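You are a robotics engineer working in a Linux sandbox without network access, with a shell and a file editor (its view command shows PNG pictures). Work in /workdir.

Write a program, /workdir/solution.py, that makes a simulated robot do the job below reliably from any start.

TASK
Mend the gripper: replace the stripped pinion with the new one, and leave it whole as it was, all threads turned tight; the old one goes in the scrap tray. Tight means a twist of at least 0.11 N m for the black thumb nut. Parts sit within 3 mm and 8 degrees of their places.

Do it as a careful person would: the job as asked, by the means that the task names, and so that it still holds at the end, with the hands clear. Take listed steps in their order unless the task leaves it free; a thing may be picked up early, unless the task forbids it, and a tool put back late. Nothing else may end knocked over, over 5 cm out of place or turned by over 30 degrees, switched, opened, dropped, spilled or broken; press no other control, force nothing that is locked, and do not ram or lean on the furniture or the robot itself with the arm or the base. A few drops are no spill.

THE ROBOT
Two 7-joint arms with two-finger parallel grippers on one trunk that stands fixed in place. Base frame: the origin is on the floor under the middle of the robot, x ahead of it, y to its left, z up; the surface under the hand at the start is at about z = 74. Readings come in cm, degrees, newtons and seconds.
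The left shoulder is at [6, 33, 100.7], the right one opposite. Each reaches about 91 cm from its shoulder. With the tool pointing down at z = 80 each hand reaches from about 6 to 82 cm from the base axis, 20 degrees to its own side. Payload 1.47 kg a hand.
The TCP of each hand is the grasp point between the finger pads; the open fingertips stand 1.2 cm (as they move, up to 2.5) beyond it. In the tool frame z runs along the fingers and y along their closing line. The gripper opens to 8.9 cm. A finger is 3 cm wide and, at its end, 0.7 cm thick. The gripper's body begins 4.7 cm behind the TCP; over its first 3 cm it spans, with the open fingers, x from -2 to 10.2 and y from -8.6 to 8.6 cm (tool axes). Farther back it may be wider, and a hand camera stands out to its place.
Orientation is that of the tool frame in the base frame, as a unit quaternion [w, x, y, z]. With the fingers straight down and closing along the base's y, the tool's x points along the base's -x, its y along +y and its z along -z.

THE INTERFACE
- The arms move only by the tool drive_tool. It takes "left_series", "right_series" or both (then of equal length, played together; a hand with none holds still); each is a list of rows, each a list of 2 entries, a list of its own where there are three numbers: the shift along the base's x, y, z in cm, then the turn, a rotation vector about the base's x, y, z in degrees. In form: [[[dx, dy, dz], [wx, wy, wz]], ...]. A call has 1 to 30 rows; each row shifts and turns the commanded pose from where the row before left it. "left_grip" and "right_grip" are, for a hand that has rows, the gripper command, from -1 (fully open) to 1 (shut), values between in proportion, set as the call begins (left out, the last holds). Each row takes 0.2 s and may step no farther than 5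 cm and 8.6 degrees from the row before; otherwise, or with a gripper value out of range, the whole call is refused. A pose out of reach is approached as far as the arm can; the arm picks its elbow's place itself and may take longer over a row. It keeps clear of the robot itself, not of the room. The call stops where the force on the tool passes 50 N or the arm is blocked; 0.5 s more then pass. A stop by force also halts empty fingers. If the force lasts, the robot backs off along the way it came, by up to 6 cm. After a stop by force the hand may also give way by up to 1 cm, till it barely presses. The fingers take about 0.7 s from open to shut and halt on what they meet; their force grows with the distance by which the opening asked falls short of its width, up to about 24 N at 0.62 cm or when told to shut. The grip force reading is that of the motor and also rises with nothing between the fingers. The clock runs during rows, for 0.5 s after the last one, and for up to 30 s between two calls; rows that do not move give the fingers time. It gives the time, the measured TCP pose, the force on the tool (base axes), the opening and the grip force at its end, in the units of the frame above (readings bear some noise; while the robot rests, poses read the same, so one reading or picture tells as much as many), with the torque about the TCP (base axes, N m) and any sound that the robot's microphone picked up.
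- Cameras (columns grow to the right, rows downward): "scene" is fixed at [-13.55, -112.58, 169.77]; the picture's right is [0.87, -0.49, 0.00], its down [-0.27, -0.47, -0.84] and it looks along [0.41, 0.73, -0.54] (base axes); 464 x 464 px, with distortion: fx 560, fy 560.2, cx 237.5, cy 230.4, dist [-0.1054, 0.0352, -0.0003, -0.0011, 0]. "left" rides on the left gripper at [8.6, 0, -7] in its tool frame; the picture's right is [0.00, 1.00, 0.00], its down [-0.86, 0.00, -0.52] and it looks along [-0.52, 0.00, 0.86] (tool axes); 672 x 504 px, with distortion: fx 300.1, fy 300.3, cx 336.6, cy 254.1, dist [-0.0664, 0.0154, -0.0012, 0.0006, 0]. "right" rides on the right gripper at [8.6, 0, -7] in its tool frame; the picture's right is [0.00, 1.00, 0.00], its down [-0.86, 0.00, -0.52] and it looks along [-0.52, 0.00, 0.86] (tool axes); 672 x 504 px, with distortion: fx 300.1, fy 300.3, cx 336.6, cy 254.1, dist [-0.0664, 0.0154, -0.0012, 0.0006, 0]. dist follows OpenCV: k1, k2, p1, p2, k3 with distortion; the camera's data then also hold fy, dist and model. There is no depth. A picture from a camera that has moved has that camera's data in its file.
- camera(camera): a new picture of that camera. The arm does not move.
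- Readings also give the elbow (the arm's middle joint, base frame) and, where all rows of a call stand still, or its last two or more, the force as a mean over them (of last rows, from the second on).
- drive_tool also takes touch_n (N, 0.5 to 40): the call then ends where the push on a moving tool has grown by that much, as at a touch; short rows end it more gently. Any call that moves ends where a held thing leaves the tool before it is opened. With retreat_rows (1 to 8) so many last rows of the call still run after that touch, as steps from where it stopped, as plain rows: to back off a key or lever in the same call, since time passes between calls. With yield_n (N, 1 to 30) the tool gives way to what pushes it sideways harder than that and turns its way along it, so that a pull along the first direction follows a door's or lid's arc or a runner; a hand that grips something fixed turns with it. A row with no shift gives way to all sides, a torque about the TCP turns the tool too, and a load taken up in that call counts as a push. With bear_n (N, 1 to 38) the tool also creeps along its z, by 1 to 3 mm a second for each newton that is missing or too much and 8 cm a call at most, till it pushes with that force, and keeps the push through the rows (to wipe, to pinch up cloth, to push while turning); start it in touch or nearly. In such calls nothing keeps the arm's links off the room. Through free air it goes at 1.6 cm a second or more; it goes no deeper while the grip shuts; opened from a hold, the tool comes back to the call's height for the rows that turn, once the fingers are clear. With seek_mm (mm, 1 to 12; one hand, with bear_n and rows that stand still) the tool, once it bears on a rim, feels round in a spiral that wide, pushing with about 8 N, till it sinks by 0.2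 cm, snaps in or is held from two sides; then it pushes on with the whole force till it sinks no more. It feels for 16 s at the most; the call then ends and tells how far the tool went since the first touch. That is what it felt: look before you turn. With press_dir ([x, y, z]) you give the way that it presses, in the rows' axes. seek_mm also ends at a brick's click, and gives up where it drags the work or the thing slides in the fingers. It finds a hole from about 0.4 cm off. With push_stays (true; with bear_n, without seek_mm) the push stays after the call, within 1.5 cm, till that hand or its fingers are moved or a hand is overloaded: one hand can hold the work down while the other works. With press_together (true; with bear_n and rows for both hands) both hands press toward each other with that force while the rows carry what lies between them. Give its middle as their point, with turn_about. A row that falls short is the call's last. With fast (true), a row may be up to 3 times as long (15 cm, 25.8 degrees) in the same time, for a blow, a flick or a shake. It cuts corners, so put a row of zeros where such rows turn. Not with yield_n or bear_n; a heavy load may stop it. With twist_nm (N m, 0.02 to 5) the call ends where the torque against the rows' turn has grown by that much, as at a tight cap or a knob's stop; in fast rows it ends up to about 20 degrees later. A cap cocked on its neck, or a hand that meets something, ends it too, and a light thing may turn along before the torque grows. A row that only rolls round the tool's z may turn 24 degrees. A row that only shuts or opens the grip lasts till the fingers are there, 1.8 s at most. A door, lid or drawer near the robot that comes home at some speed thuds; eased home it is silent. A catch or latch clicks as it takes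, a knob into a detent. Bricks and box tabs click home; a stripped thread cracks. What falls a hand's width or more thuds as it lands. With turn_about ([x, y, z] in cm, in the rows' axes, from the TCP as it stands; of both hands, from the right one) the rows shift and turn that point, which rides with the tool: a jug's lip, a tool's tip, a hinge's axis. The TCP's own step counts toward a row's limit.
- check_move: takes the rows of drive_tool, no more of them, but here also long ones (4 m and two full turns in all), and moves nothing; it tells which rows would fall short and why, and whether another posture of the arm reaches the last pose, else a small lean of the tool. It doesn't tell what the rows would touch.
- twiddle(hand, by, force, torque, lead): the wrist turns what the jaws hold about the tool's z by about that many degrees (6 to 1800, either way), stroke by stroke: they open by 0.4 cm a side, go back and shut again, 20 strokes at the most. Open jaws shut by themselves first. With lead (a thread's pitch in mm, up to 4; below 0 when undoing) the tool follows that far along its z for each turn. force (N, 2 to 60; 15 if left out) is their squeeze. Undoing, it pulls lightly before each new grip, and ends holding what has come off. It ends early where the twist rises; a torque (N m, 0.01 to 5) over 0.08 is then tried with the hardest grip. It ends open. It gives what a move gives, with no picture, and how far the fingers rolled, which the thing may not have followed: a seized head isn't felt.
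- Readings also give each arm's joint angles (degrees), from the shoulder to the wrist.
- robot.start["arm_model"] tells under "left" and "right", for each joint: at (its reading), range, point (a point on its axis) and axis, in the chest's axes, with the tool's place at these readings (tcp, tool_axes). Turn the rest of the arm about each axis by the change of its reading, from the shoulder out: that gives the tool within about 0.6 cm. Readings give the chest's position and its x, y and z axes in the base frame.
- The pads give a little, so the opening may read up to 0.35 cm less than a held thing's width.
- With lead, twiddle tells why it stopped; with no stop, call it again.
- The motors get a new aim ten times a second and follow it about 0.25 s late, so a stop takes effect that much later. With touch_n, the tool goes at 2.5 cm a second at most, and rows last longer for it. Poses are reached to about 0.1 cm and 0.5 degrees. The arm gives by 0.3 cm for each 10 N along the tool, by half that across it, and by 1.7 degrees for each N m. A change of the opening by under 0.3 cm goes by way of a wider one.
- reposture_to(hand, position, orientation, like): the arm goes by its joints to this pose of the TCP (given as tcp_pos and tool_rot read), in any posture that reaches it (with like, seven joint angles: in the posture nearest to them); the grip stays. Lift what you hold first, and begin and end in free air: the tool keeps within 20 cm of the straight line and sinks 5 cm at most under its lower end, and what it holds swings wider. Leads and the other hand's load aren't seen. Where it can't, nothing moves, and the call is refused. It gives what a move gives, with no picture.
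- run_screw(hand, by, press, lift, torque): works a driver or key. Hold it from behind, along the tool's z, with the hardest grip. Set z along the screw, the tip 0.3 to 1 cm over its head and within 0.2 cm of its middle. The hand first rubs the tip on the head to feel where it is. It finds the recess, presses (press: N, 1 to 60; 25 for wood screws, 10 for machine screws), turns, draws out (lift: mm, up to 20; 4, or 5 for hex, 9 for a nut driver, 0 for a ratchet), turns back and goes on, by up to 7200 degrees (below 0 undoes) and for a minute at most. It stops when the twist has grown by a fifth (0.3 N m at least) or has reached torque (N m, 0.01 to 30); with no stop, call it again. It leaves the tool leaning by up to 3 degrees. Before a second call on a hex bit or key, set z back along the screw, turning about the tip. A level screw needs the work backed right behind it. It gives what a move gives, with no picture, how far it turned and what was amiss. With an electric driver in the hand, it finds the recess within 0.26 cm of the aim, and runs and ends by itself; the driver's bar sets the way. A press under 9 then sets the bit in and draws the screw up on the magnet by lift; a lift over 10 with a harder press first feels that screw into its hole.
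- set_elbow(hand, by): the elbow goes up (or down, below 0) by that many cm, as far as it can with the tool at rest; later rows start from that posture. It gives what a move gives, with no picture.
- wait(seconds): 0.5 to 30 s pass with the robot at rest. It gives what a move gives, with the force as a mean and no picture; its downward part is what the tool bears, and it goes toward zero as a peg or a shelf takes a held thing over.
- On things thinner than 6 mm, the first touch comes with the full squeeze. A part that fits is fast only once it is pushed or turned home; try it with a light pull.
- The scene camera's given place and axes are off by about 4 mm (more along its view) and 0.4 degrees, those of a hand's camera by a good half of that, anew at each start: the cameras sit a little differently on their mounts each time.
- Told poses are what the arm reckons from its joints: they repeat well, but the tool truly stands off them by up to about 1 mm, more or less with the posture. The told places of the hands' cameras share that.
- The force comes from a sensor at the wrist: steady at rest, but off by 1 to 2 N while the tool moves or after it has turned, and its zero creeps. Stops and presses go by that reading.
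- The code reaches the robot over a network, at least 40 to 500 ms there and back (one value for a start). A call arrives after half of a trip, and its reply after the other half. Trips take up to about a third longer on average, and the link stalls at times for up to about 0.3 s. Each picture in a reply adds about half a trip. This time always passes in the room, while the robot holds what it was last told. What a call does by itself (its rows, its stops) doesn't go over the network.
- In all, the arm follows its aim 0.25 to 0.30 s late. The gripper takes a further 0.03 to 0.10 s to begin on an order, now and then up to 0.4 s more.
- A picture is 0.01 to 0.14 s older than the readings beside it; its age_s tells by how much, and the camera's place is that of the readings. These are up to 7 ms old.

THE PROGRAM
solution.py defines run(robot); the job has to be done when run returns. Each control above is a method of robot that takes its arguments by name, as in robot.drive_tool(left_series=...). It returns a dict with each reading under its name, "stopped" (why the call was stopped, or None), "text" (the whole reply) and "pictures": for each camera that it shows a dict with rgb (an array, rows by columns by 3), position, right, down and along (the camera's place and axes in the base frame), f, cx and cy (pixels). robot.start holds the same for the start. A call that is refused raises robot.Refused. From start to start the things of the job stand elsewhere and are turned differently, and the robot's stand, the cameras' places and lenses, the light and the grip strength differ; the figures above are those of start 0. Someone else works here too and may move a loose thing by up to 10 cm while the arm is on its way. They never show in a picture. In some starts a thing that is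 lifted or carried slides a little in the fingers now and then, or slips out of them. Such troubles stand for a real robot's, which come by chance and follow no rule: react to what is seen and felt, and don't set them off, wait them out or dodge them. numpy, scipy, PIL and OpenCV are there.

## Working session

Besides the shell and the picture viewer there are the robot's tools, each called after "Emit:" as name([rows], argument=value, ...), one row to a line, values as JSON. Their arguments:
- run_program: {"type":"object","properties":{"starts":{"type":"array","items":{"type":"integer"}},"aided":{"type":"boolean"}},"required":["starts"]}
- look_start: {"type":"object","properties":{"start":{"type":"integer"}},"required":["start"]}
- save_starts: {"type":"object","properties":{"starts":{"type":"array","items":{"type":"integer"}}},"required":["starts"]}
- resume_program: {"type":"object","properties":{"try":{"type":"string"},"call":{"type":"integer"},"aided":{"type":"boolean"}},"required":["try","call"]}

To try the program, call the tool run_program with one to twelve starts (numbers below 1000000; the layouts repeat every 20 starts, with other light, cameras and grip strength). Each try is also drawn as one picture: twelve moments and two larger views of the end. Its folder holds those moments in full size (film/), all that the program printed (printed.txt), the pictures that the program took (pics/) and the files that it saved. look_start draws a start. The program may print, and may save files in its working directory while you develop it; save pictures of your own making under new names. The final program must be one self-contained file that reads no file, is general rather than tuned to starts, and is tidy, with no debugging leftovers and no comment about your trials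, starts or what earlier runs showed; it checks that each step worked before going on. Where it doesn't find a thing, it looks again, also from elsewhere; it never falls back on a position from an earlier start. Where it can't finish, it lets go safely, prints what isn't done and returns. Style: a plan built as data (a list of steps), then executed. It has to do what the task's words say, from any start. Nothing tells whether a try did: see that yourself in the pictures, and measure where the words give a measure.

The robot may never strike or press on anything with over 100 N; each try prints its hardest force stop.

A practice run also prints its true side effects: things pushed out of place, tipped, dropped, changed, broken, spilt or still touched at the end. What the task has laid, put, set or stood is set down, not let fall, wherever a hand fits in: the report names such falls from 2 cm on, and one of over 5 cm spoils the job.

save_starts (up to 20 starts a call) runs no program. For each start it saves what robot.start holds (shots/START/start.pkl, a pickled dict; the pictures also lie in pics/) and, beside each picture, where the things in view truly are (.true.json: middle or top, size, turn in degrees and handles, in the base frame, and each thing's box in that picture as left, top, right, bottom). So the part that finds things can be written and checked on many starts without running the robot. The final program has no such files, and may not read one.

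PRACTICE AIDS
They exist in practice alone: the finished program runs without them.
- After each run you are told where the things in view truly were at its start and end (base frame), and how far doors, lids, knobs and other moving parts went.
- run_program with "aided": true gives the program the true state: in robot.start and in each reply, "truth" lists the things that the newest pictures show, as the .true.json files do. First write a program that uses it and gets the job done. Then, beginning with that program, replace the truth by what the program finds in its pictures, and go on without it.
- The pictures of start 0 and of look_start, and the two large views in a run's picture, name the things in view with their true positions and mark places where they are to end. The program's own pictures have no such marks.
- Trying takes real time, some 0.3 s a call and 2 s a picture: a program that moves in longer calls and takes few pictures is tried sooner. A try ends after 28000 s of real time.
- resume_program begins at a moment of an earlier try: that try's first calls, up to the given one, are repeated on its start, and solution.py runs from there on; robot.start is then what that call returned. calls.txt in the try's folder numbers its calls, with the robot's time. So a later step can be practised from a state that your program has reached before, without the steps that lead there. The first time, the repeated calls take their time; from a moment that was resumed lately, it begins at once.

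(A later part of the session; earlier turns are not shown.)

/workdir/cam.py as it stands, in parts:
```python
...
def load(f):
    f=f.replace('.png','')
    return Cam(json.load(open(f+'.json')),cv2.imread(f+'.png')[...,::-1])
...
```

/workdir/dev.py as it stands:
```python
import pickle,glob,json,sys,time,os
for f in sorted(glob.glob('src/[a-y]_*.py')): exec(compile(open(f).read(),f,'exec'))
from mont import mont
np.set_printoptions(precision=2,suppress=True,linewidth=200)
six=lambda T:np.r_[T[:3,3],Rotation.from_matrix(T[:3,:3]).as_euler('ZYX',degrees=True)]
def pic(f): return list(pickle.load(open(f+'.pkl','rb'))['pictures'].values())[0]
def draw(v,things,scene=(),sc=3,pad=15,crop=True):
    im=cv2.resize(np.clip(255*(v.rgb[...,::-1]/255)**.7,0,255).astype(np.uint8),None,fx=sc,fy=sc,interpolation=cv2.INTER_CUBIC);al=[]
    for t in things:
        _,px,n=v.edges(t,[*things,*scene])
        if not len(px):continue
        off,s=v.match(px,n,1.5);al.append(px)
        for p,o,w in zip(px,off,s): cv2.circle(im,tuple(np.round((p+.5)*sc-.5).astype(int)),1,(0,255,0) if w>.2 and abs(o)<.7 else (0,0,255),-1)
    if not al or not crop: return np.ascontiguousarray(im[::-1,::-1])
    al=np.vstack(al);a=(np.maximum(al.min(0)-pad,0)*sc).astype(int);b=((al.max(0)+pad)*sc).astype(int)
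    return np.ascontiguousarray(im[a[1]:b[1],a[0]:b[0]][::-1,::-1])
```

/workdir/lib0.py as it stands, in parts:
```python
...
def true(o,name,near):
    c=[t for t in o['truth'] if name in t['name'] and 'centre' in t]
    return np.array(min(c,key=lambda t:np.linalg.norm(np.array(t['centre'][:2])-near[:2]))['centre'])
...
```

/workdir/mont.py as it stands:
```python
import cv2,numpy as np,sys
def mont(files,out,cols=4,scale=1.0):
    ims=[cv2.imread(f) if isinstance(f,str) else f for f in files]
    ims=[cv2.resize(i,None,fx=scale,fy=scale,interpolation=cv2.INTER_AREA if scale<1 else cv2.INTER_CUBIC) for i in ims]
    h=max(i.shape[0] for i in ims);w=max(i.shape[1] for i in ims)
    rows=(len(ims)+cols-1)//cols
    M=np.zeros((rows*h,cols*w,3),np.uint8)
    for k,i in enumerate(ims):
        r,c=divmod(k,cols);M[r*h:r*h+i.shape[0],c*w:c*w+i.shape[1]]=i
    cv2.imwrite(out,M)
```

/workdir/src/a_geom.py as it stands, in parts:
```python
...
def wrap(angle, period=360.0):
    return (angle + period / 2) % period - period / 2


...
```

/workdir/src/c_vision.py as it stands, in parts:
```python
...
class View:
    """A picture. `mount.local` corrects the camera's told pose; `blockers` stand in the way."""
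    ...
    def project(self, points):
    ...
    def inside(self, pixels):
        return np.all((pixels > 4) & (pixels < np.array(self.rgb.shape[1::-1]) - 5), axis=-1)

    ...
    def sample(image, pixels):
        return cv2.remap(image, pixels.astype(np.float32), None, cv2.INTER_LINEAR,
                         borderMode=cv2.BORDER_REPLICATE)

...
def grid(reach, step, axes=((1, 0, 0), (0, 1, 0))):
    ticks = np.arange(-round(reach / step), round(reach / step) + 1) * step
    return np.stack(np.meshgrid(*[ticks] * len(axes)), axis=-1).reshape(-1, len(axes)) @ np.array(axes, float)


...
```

View /workdir/v/a.png

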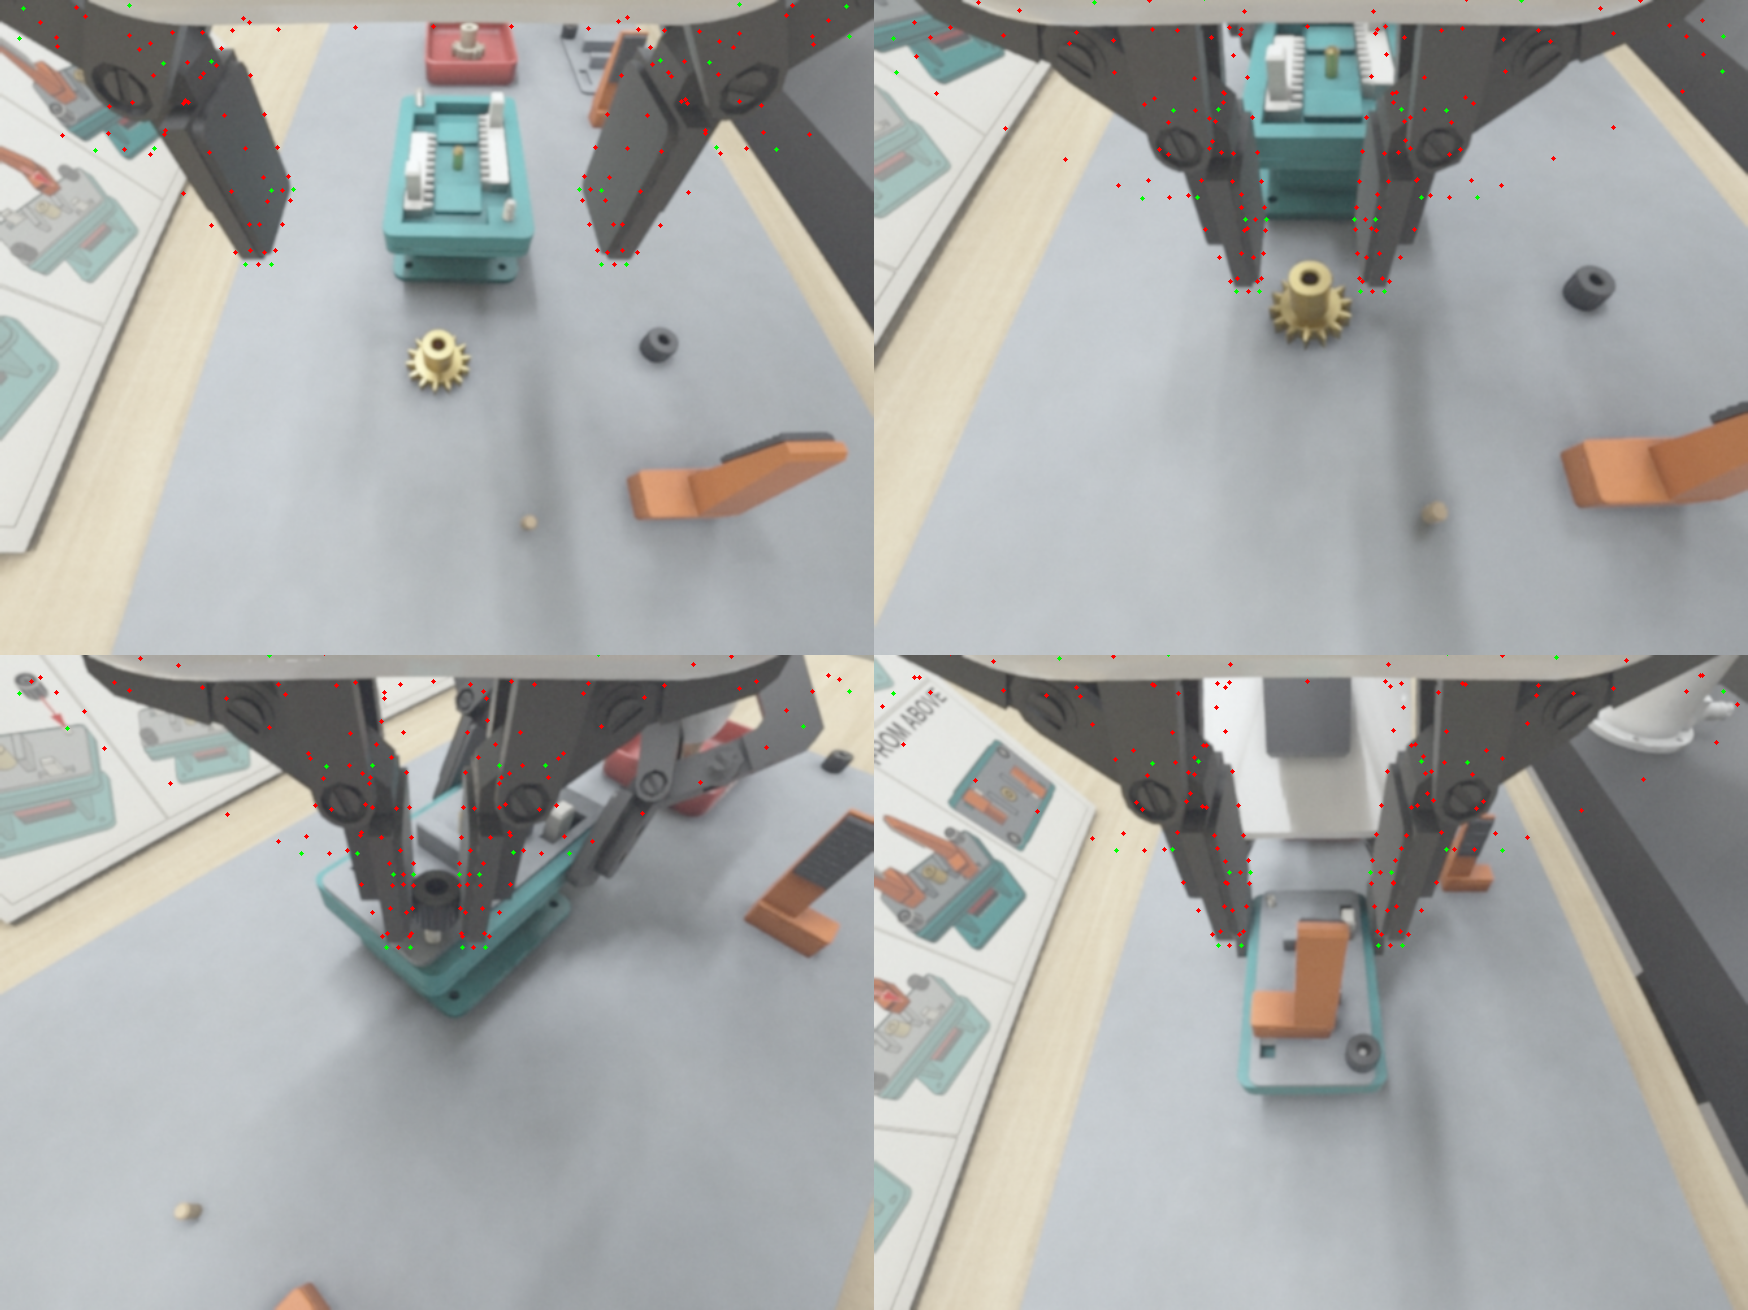

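View /workdir/v/b.png

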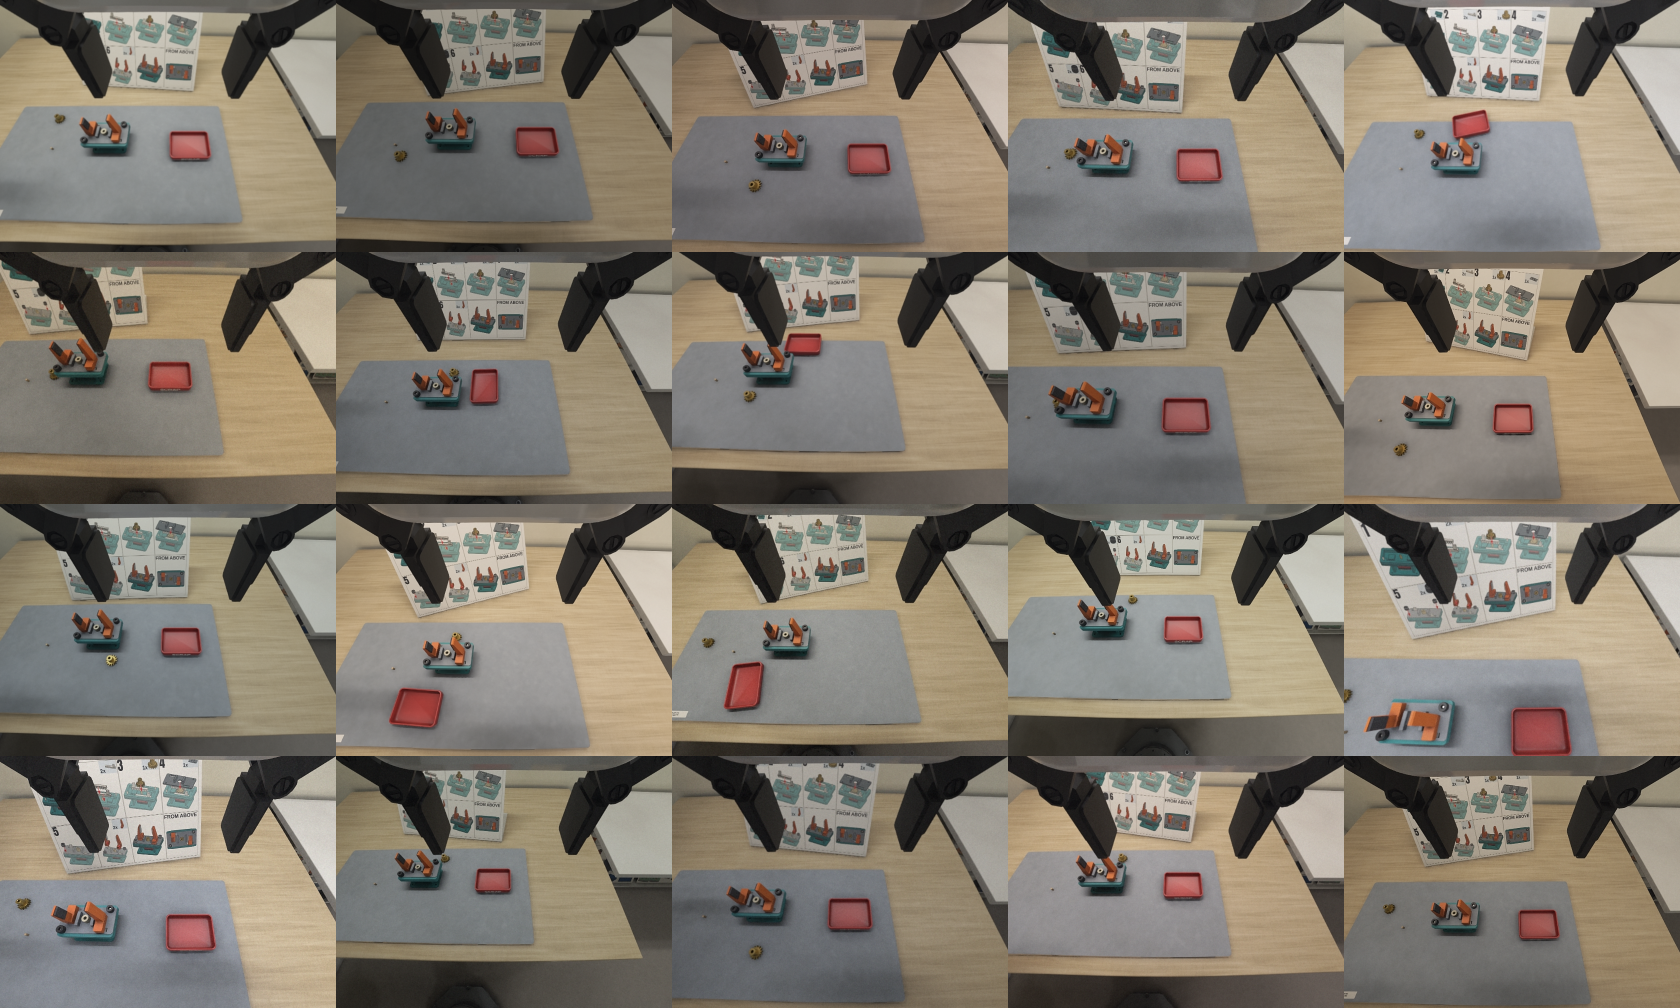

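```bash
cd /workdir && cat > t2.py <<'E'
from dev import *
for s in range(20):
    T={}
    for f in glob.glob(f'shots/{s}/pics/*.true.json'):
        for t in json.load(open(f))['things']:
            if 'centre' in t:T[t['name']]=t
    b=np.array(T['teal gripper body']['centre']);l=T['gripper leaflet']
    st=pickle.load(open(f'shots/{s}/start.pkl','rb'))
    print(s,b[:2],'pin',(T['new pinion']['centre']-b)[:2],'tray',(T['scrap tray']['centre']-b)[:2],'leaf',(l['centre']-b)[:2],l['size'],l['yaw'],l['tilt'],st['left_tcp_pos'],st['right_tcp_pos'])
ims=[]
for s in (1,5,8,11,16,17):
  for n in ('left0','right1','left3','right2'):
    p=pic(f'runs/008_start{s}/{n}');v=View(p)
    b=[t for t in pickle.load(open(f'runs/008_start{s}/left0.pkl','rb'))['truth'] if 'body' in t['name']][0]['centre']
    P=grid(13,1)+[b[0],b[1],74.8];px=v.project(P);px=px[v.inside(px)]
    mat=np.median(v.sample(v.rgb,px[None])[0],axis=0)
    h,sa,va=cv2.split(cv2.cvtColor(v.rgb/mat,cv2.COLOR_RGB2HSV));h=wrap(h-60)+60
    o=np.zeros(v.rgb.shape,np.uint8)+255
    for c,(h0,h1,s0,s1,v0,v1) in {(160,160,160):(-120,240,0,.14,.55,1.4),(200,200,0):(145,200,.25,1,.15,9),(0,128,255):(13,33,.5,1,.3,9),(0,0,200):(-15,12,.35,1,.3,9),(0,220,220):(34,75,.5,1,.2,9),(0,0,0):(-120,240,0,.4,0,.48),(170,210,230):(25,65,.16,.45,.5,9)}.items():
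        o[(h>=h0)&(h<=h1)&(sa>=s0)&(sa<=s1)&(va>=v0)&(va<=v1)]=c
    ims.append(o[::-1,::-1])
mont(ims,'v/a.png',4,.6)
E
python3 t2.py
```

```text
Traceback (most recent call last):
  File "/workdir/t2.py", line 7, in <module>
    b=np.array(T['teal gripper body']['centre']);l=T['gripper leaflet']
                                                   ~^^^^^^^^^^^^^^^^^^^
KeyError: 'gripper leaflet'
```

View /workdir/v/a.png

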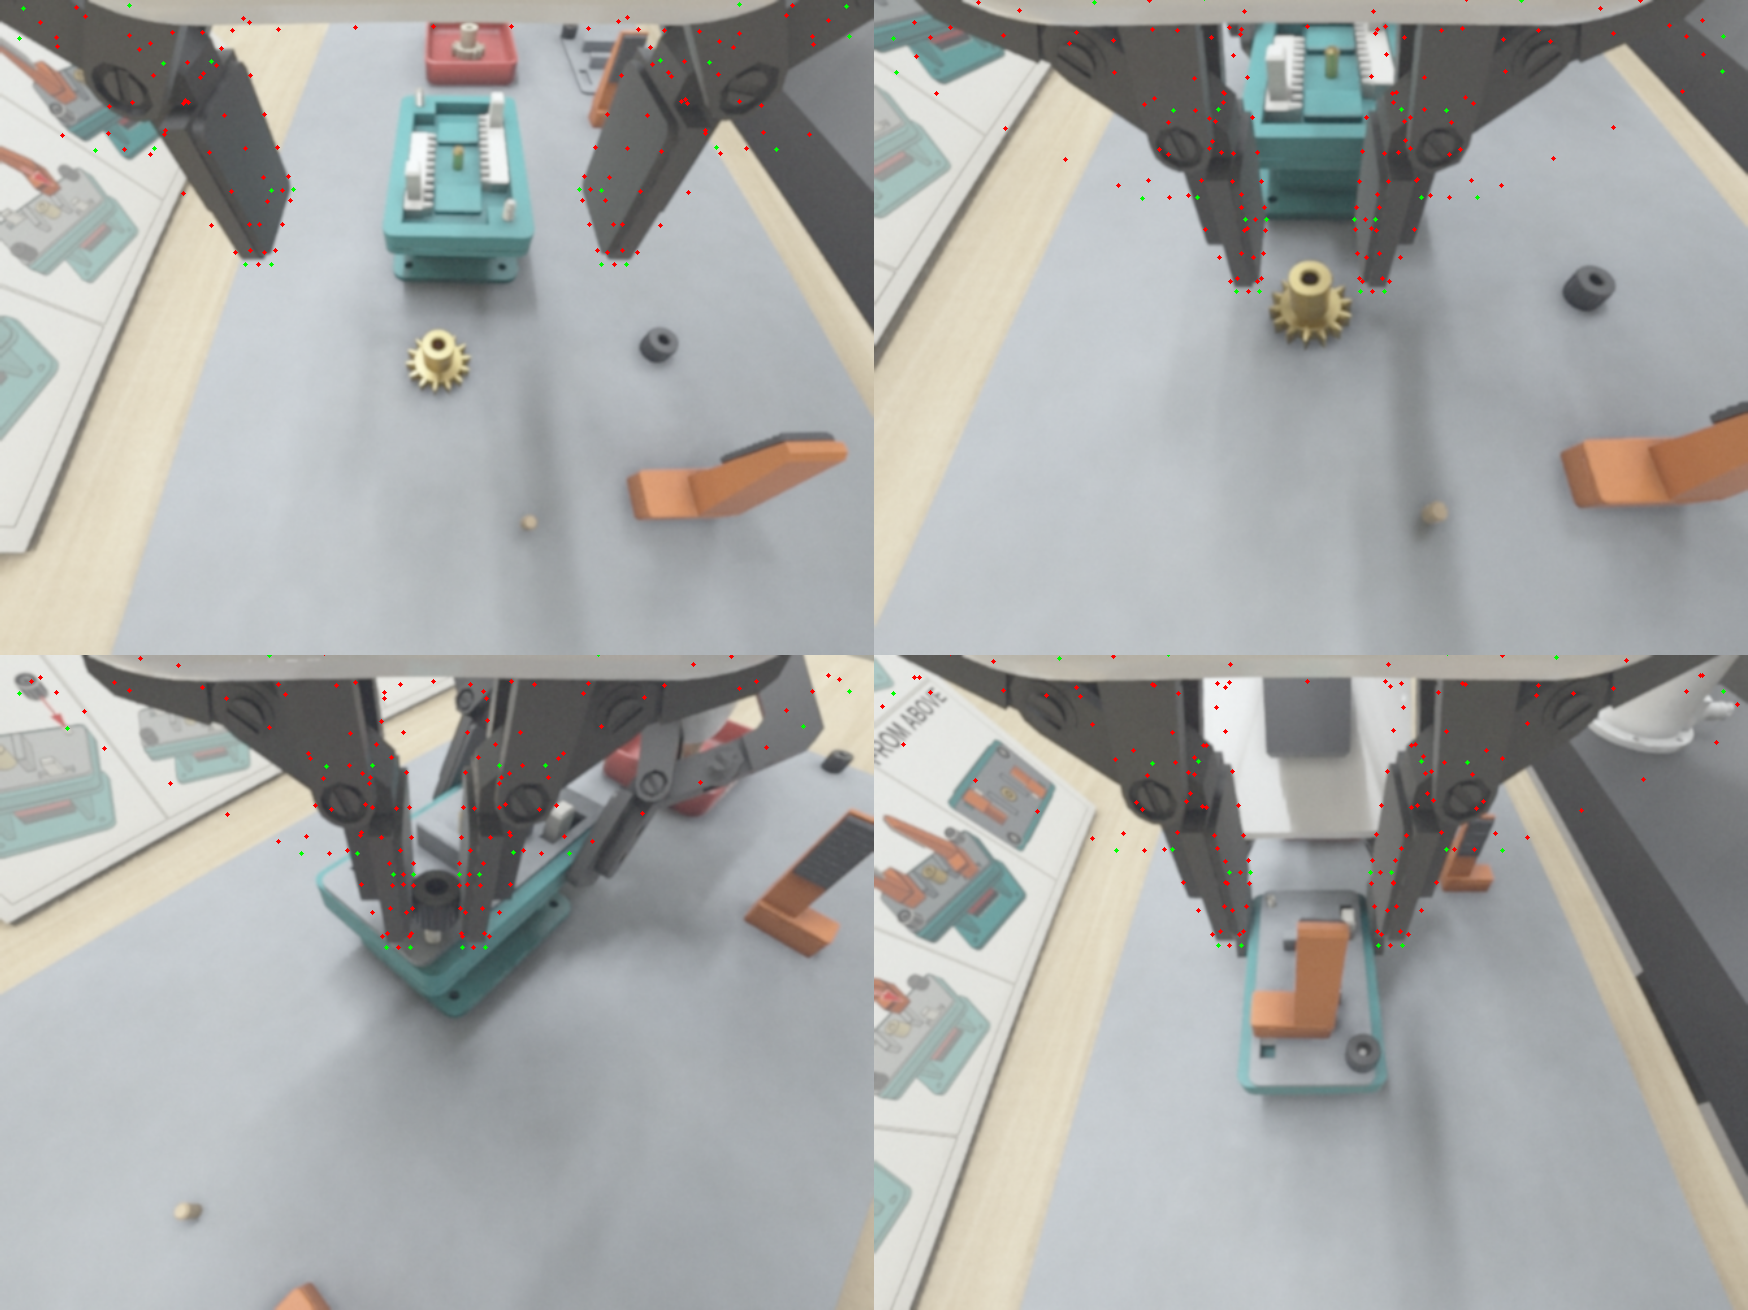

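```bash
cd /workdir && sed -i "s/l=T\['gripper leaflet'\]/l=T.get('gripper leaflet',T['teal gripper body'])/" t2.py && python3 t2.py
```

```text
0 [48.  8.] pin [ 7.7 18.4] tray [ -1.5 -22.5] leaf [0. 0.] [12.0, 7.2, 6.1] -90.0 0 [44.07, 30.27, 104.98] [38.27, -8.24, 107.82]
1 [48.  3.] pin [-5.8 14.2] tray [ -1.5 -22.5] leaf [0. 0.] [12.0, 7.2, 6.1] -90.0 0 [34.38, 18.76, 111.64] [37.63, -10.85, 106.47]
2 [43.  3.] pin [-8.6  6.7] tray [ -1.5 -22.5] leaf [0. 0.] [12.0, 7.2, 6.1] -90.0 0 [40.71, 22.0, 104.93] [37.25, -11.98, 107.77]
3 [48.  3.] pin [ 1.4 12. ] tray [ -1.5 -22.5] leaf [26.7  1.6] [42.0, 19.3, 26.5] -94.0 0 [45.06, 20.49, 101.68] [44.16, -13.75, 106.12]
4 [43.  8.] pin [ 8.4 15. ] tray [11.6 -1.1] leaf [0. 0.] [12.0, 7.2, 6.1] -90.0 0 [34.04, 19.33, 111.04] [38.74, -5.85, 109.27]
5 [58.  8.] pin [-0.7  9.5] tray [ -1.5 -22.5] leaf [28.6  7.1] [42.0, 19.3, 26.5] -84.0 0 [46.79, 25.85, 101.79] [44.22, -13.73, 102.68]
6 [48.  8.] pin [ 7.7 -1.9] tray [  2.7 -12.3] leaf [0. 0.] [12.0, 7.2, 6.1] -90.0 0 [50.62, 34.92, 103.67] [37.94, -9.9, 109.2]
7 [58.  3.] pin [-7.5  5.1] tray [10.6 -7.2] leaf [0. 0.] [12.0, 7.2, 6.1] -90.0 0 [47.51, 27.38, 100.87] [43.44, -15.99, 104.73]
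8 [48.  8.] pin [1.2 9.8] tray [ -1.5 -22.5] leaf [29.5 -1.9] [42.0, 19.3, 26.5] -87.0 0 [42.04, 19.39, 106.73] [44.69, -11.76, 103.74]
9 [43. 13.] pin [-10.2   7.6] tray [ -1.5 -22.5] leaf [0. 0.] [12.0, 7.2, 6.1] -90.0 0 [43.9, 35.98, 104.68] [38.1, -9.0, 111.31]
10 [53. -2.] pin [-7.  -3.5] tray [ -1.5 -22.5] leaf [25.9 -4.6] [42.0, 19.3, 26.5] -89.0 0 [44.58, 12.48, 102.32] [41.19, -21.06, 107.23]
11 [43.  3.] pin [7.5 0.4] tray [-12.    6.8] leaf [31.6 -1.1] [42.0, 19.3, 26.5] -71.0 0 [42.28, 18.99, 108.02] [37.61, -11.03, 108.85]
12 [48.  3.] pin [ 0.3 26.1] tray [-11.8  10. ] leaf [0. 0.] [12.0, 7.2, 6.1] -90.0 0 [38.27, 25.99, 109.73] [37.58, -11.22, 108.64]
13 [53.  8.] pin [10.5 -5.7] tray [ -1.5 -22.5] leaf [0. 0.] [12.0, 7.2, 6.1] -90.0 0 [40.76, 22.01, 103.75] [37.18, -12.31, 106.97]
14 [43. 13.] pin [ 4.1 21.1] tray [ -1.5 -22.5] leaf [33.5 -7.7] [42.0, 19.3, 26.5] -76.0 0 [43.1, 42.62, 109.96] [52.36, -3.91, 103.36]
15 [43. -2.] pin [ 5.5 21.7] tray [ -1.5 -22.5] leaf [28.7 -5.7] [42.0, 19.3, 26.5] -81.0 0 [44.31, 13.33, 102.05] [42.21, -19.05, 105.14]
16 [58.  3.] pin [ 7.9 -4.8] tray [ -1.5 -22.5] leaf [0. 0.] [12.0, 7.2, 6.1] -90.0 0 [44.44, 12.91, 101.57] [40.24, -22.89, 109.64]
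17 [43. -7.] pin [-11.   -0.1] tray [ -1.5 -22.5] leaf [31.1 -9.1] [42.0, 19.3, 26.5] -97.0 0 [48.8, 7.78, 100.95] [37.54, -27.0, 106.66]
18 [58.  3.] pin [ 9.1 -2.7] tray [ -1.5 -22.5] leaf [0. 0.] [12.0, 7.2, 6.1] -90.0 0 [46.05, 19.92, 100.95] [43.05, -17.07, 107.15]
19 [43.  8.] pin [ 3.2 23.6] tray [ -1.5 -22.5] leaf [0. 0.] [12.0, 7.2, 6.1] -90.0 0 [37.35, 27.25, 110.24] [38.51, -7.23, 111.5]
```

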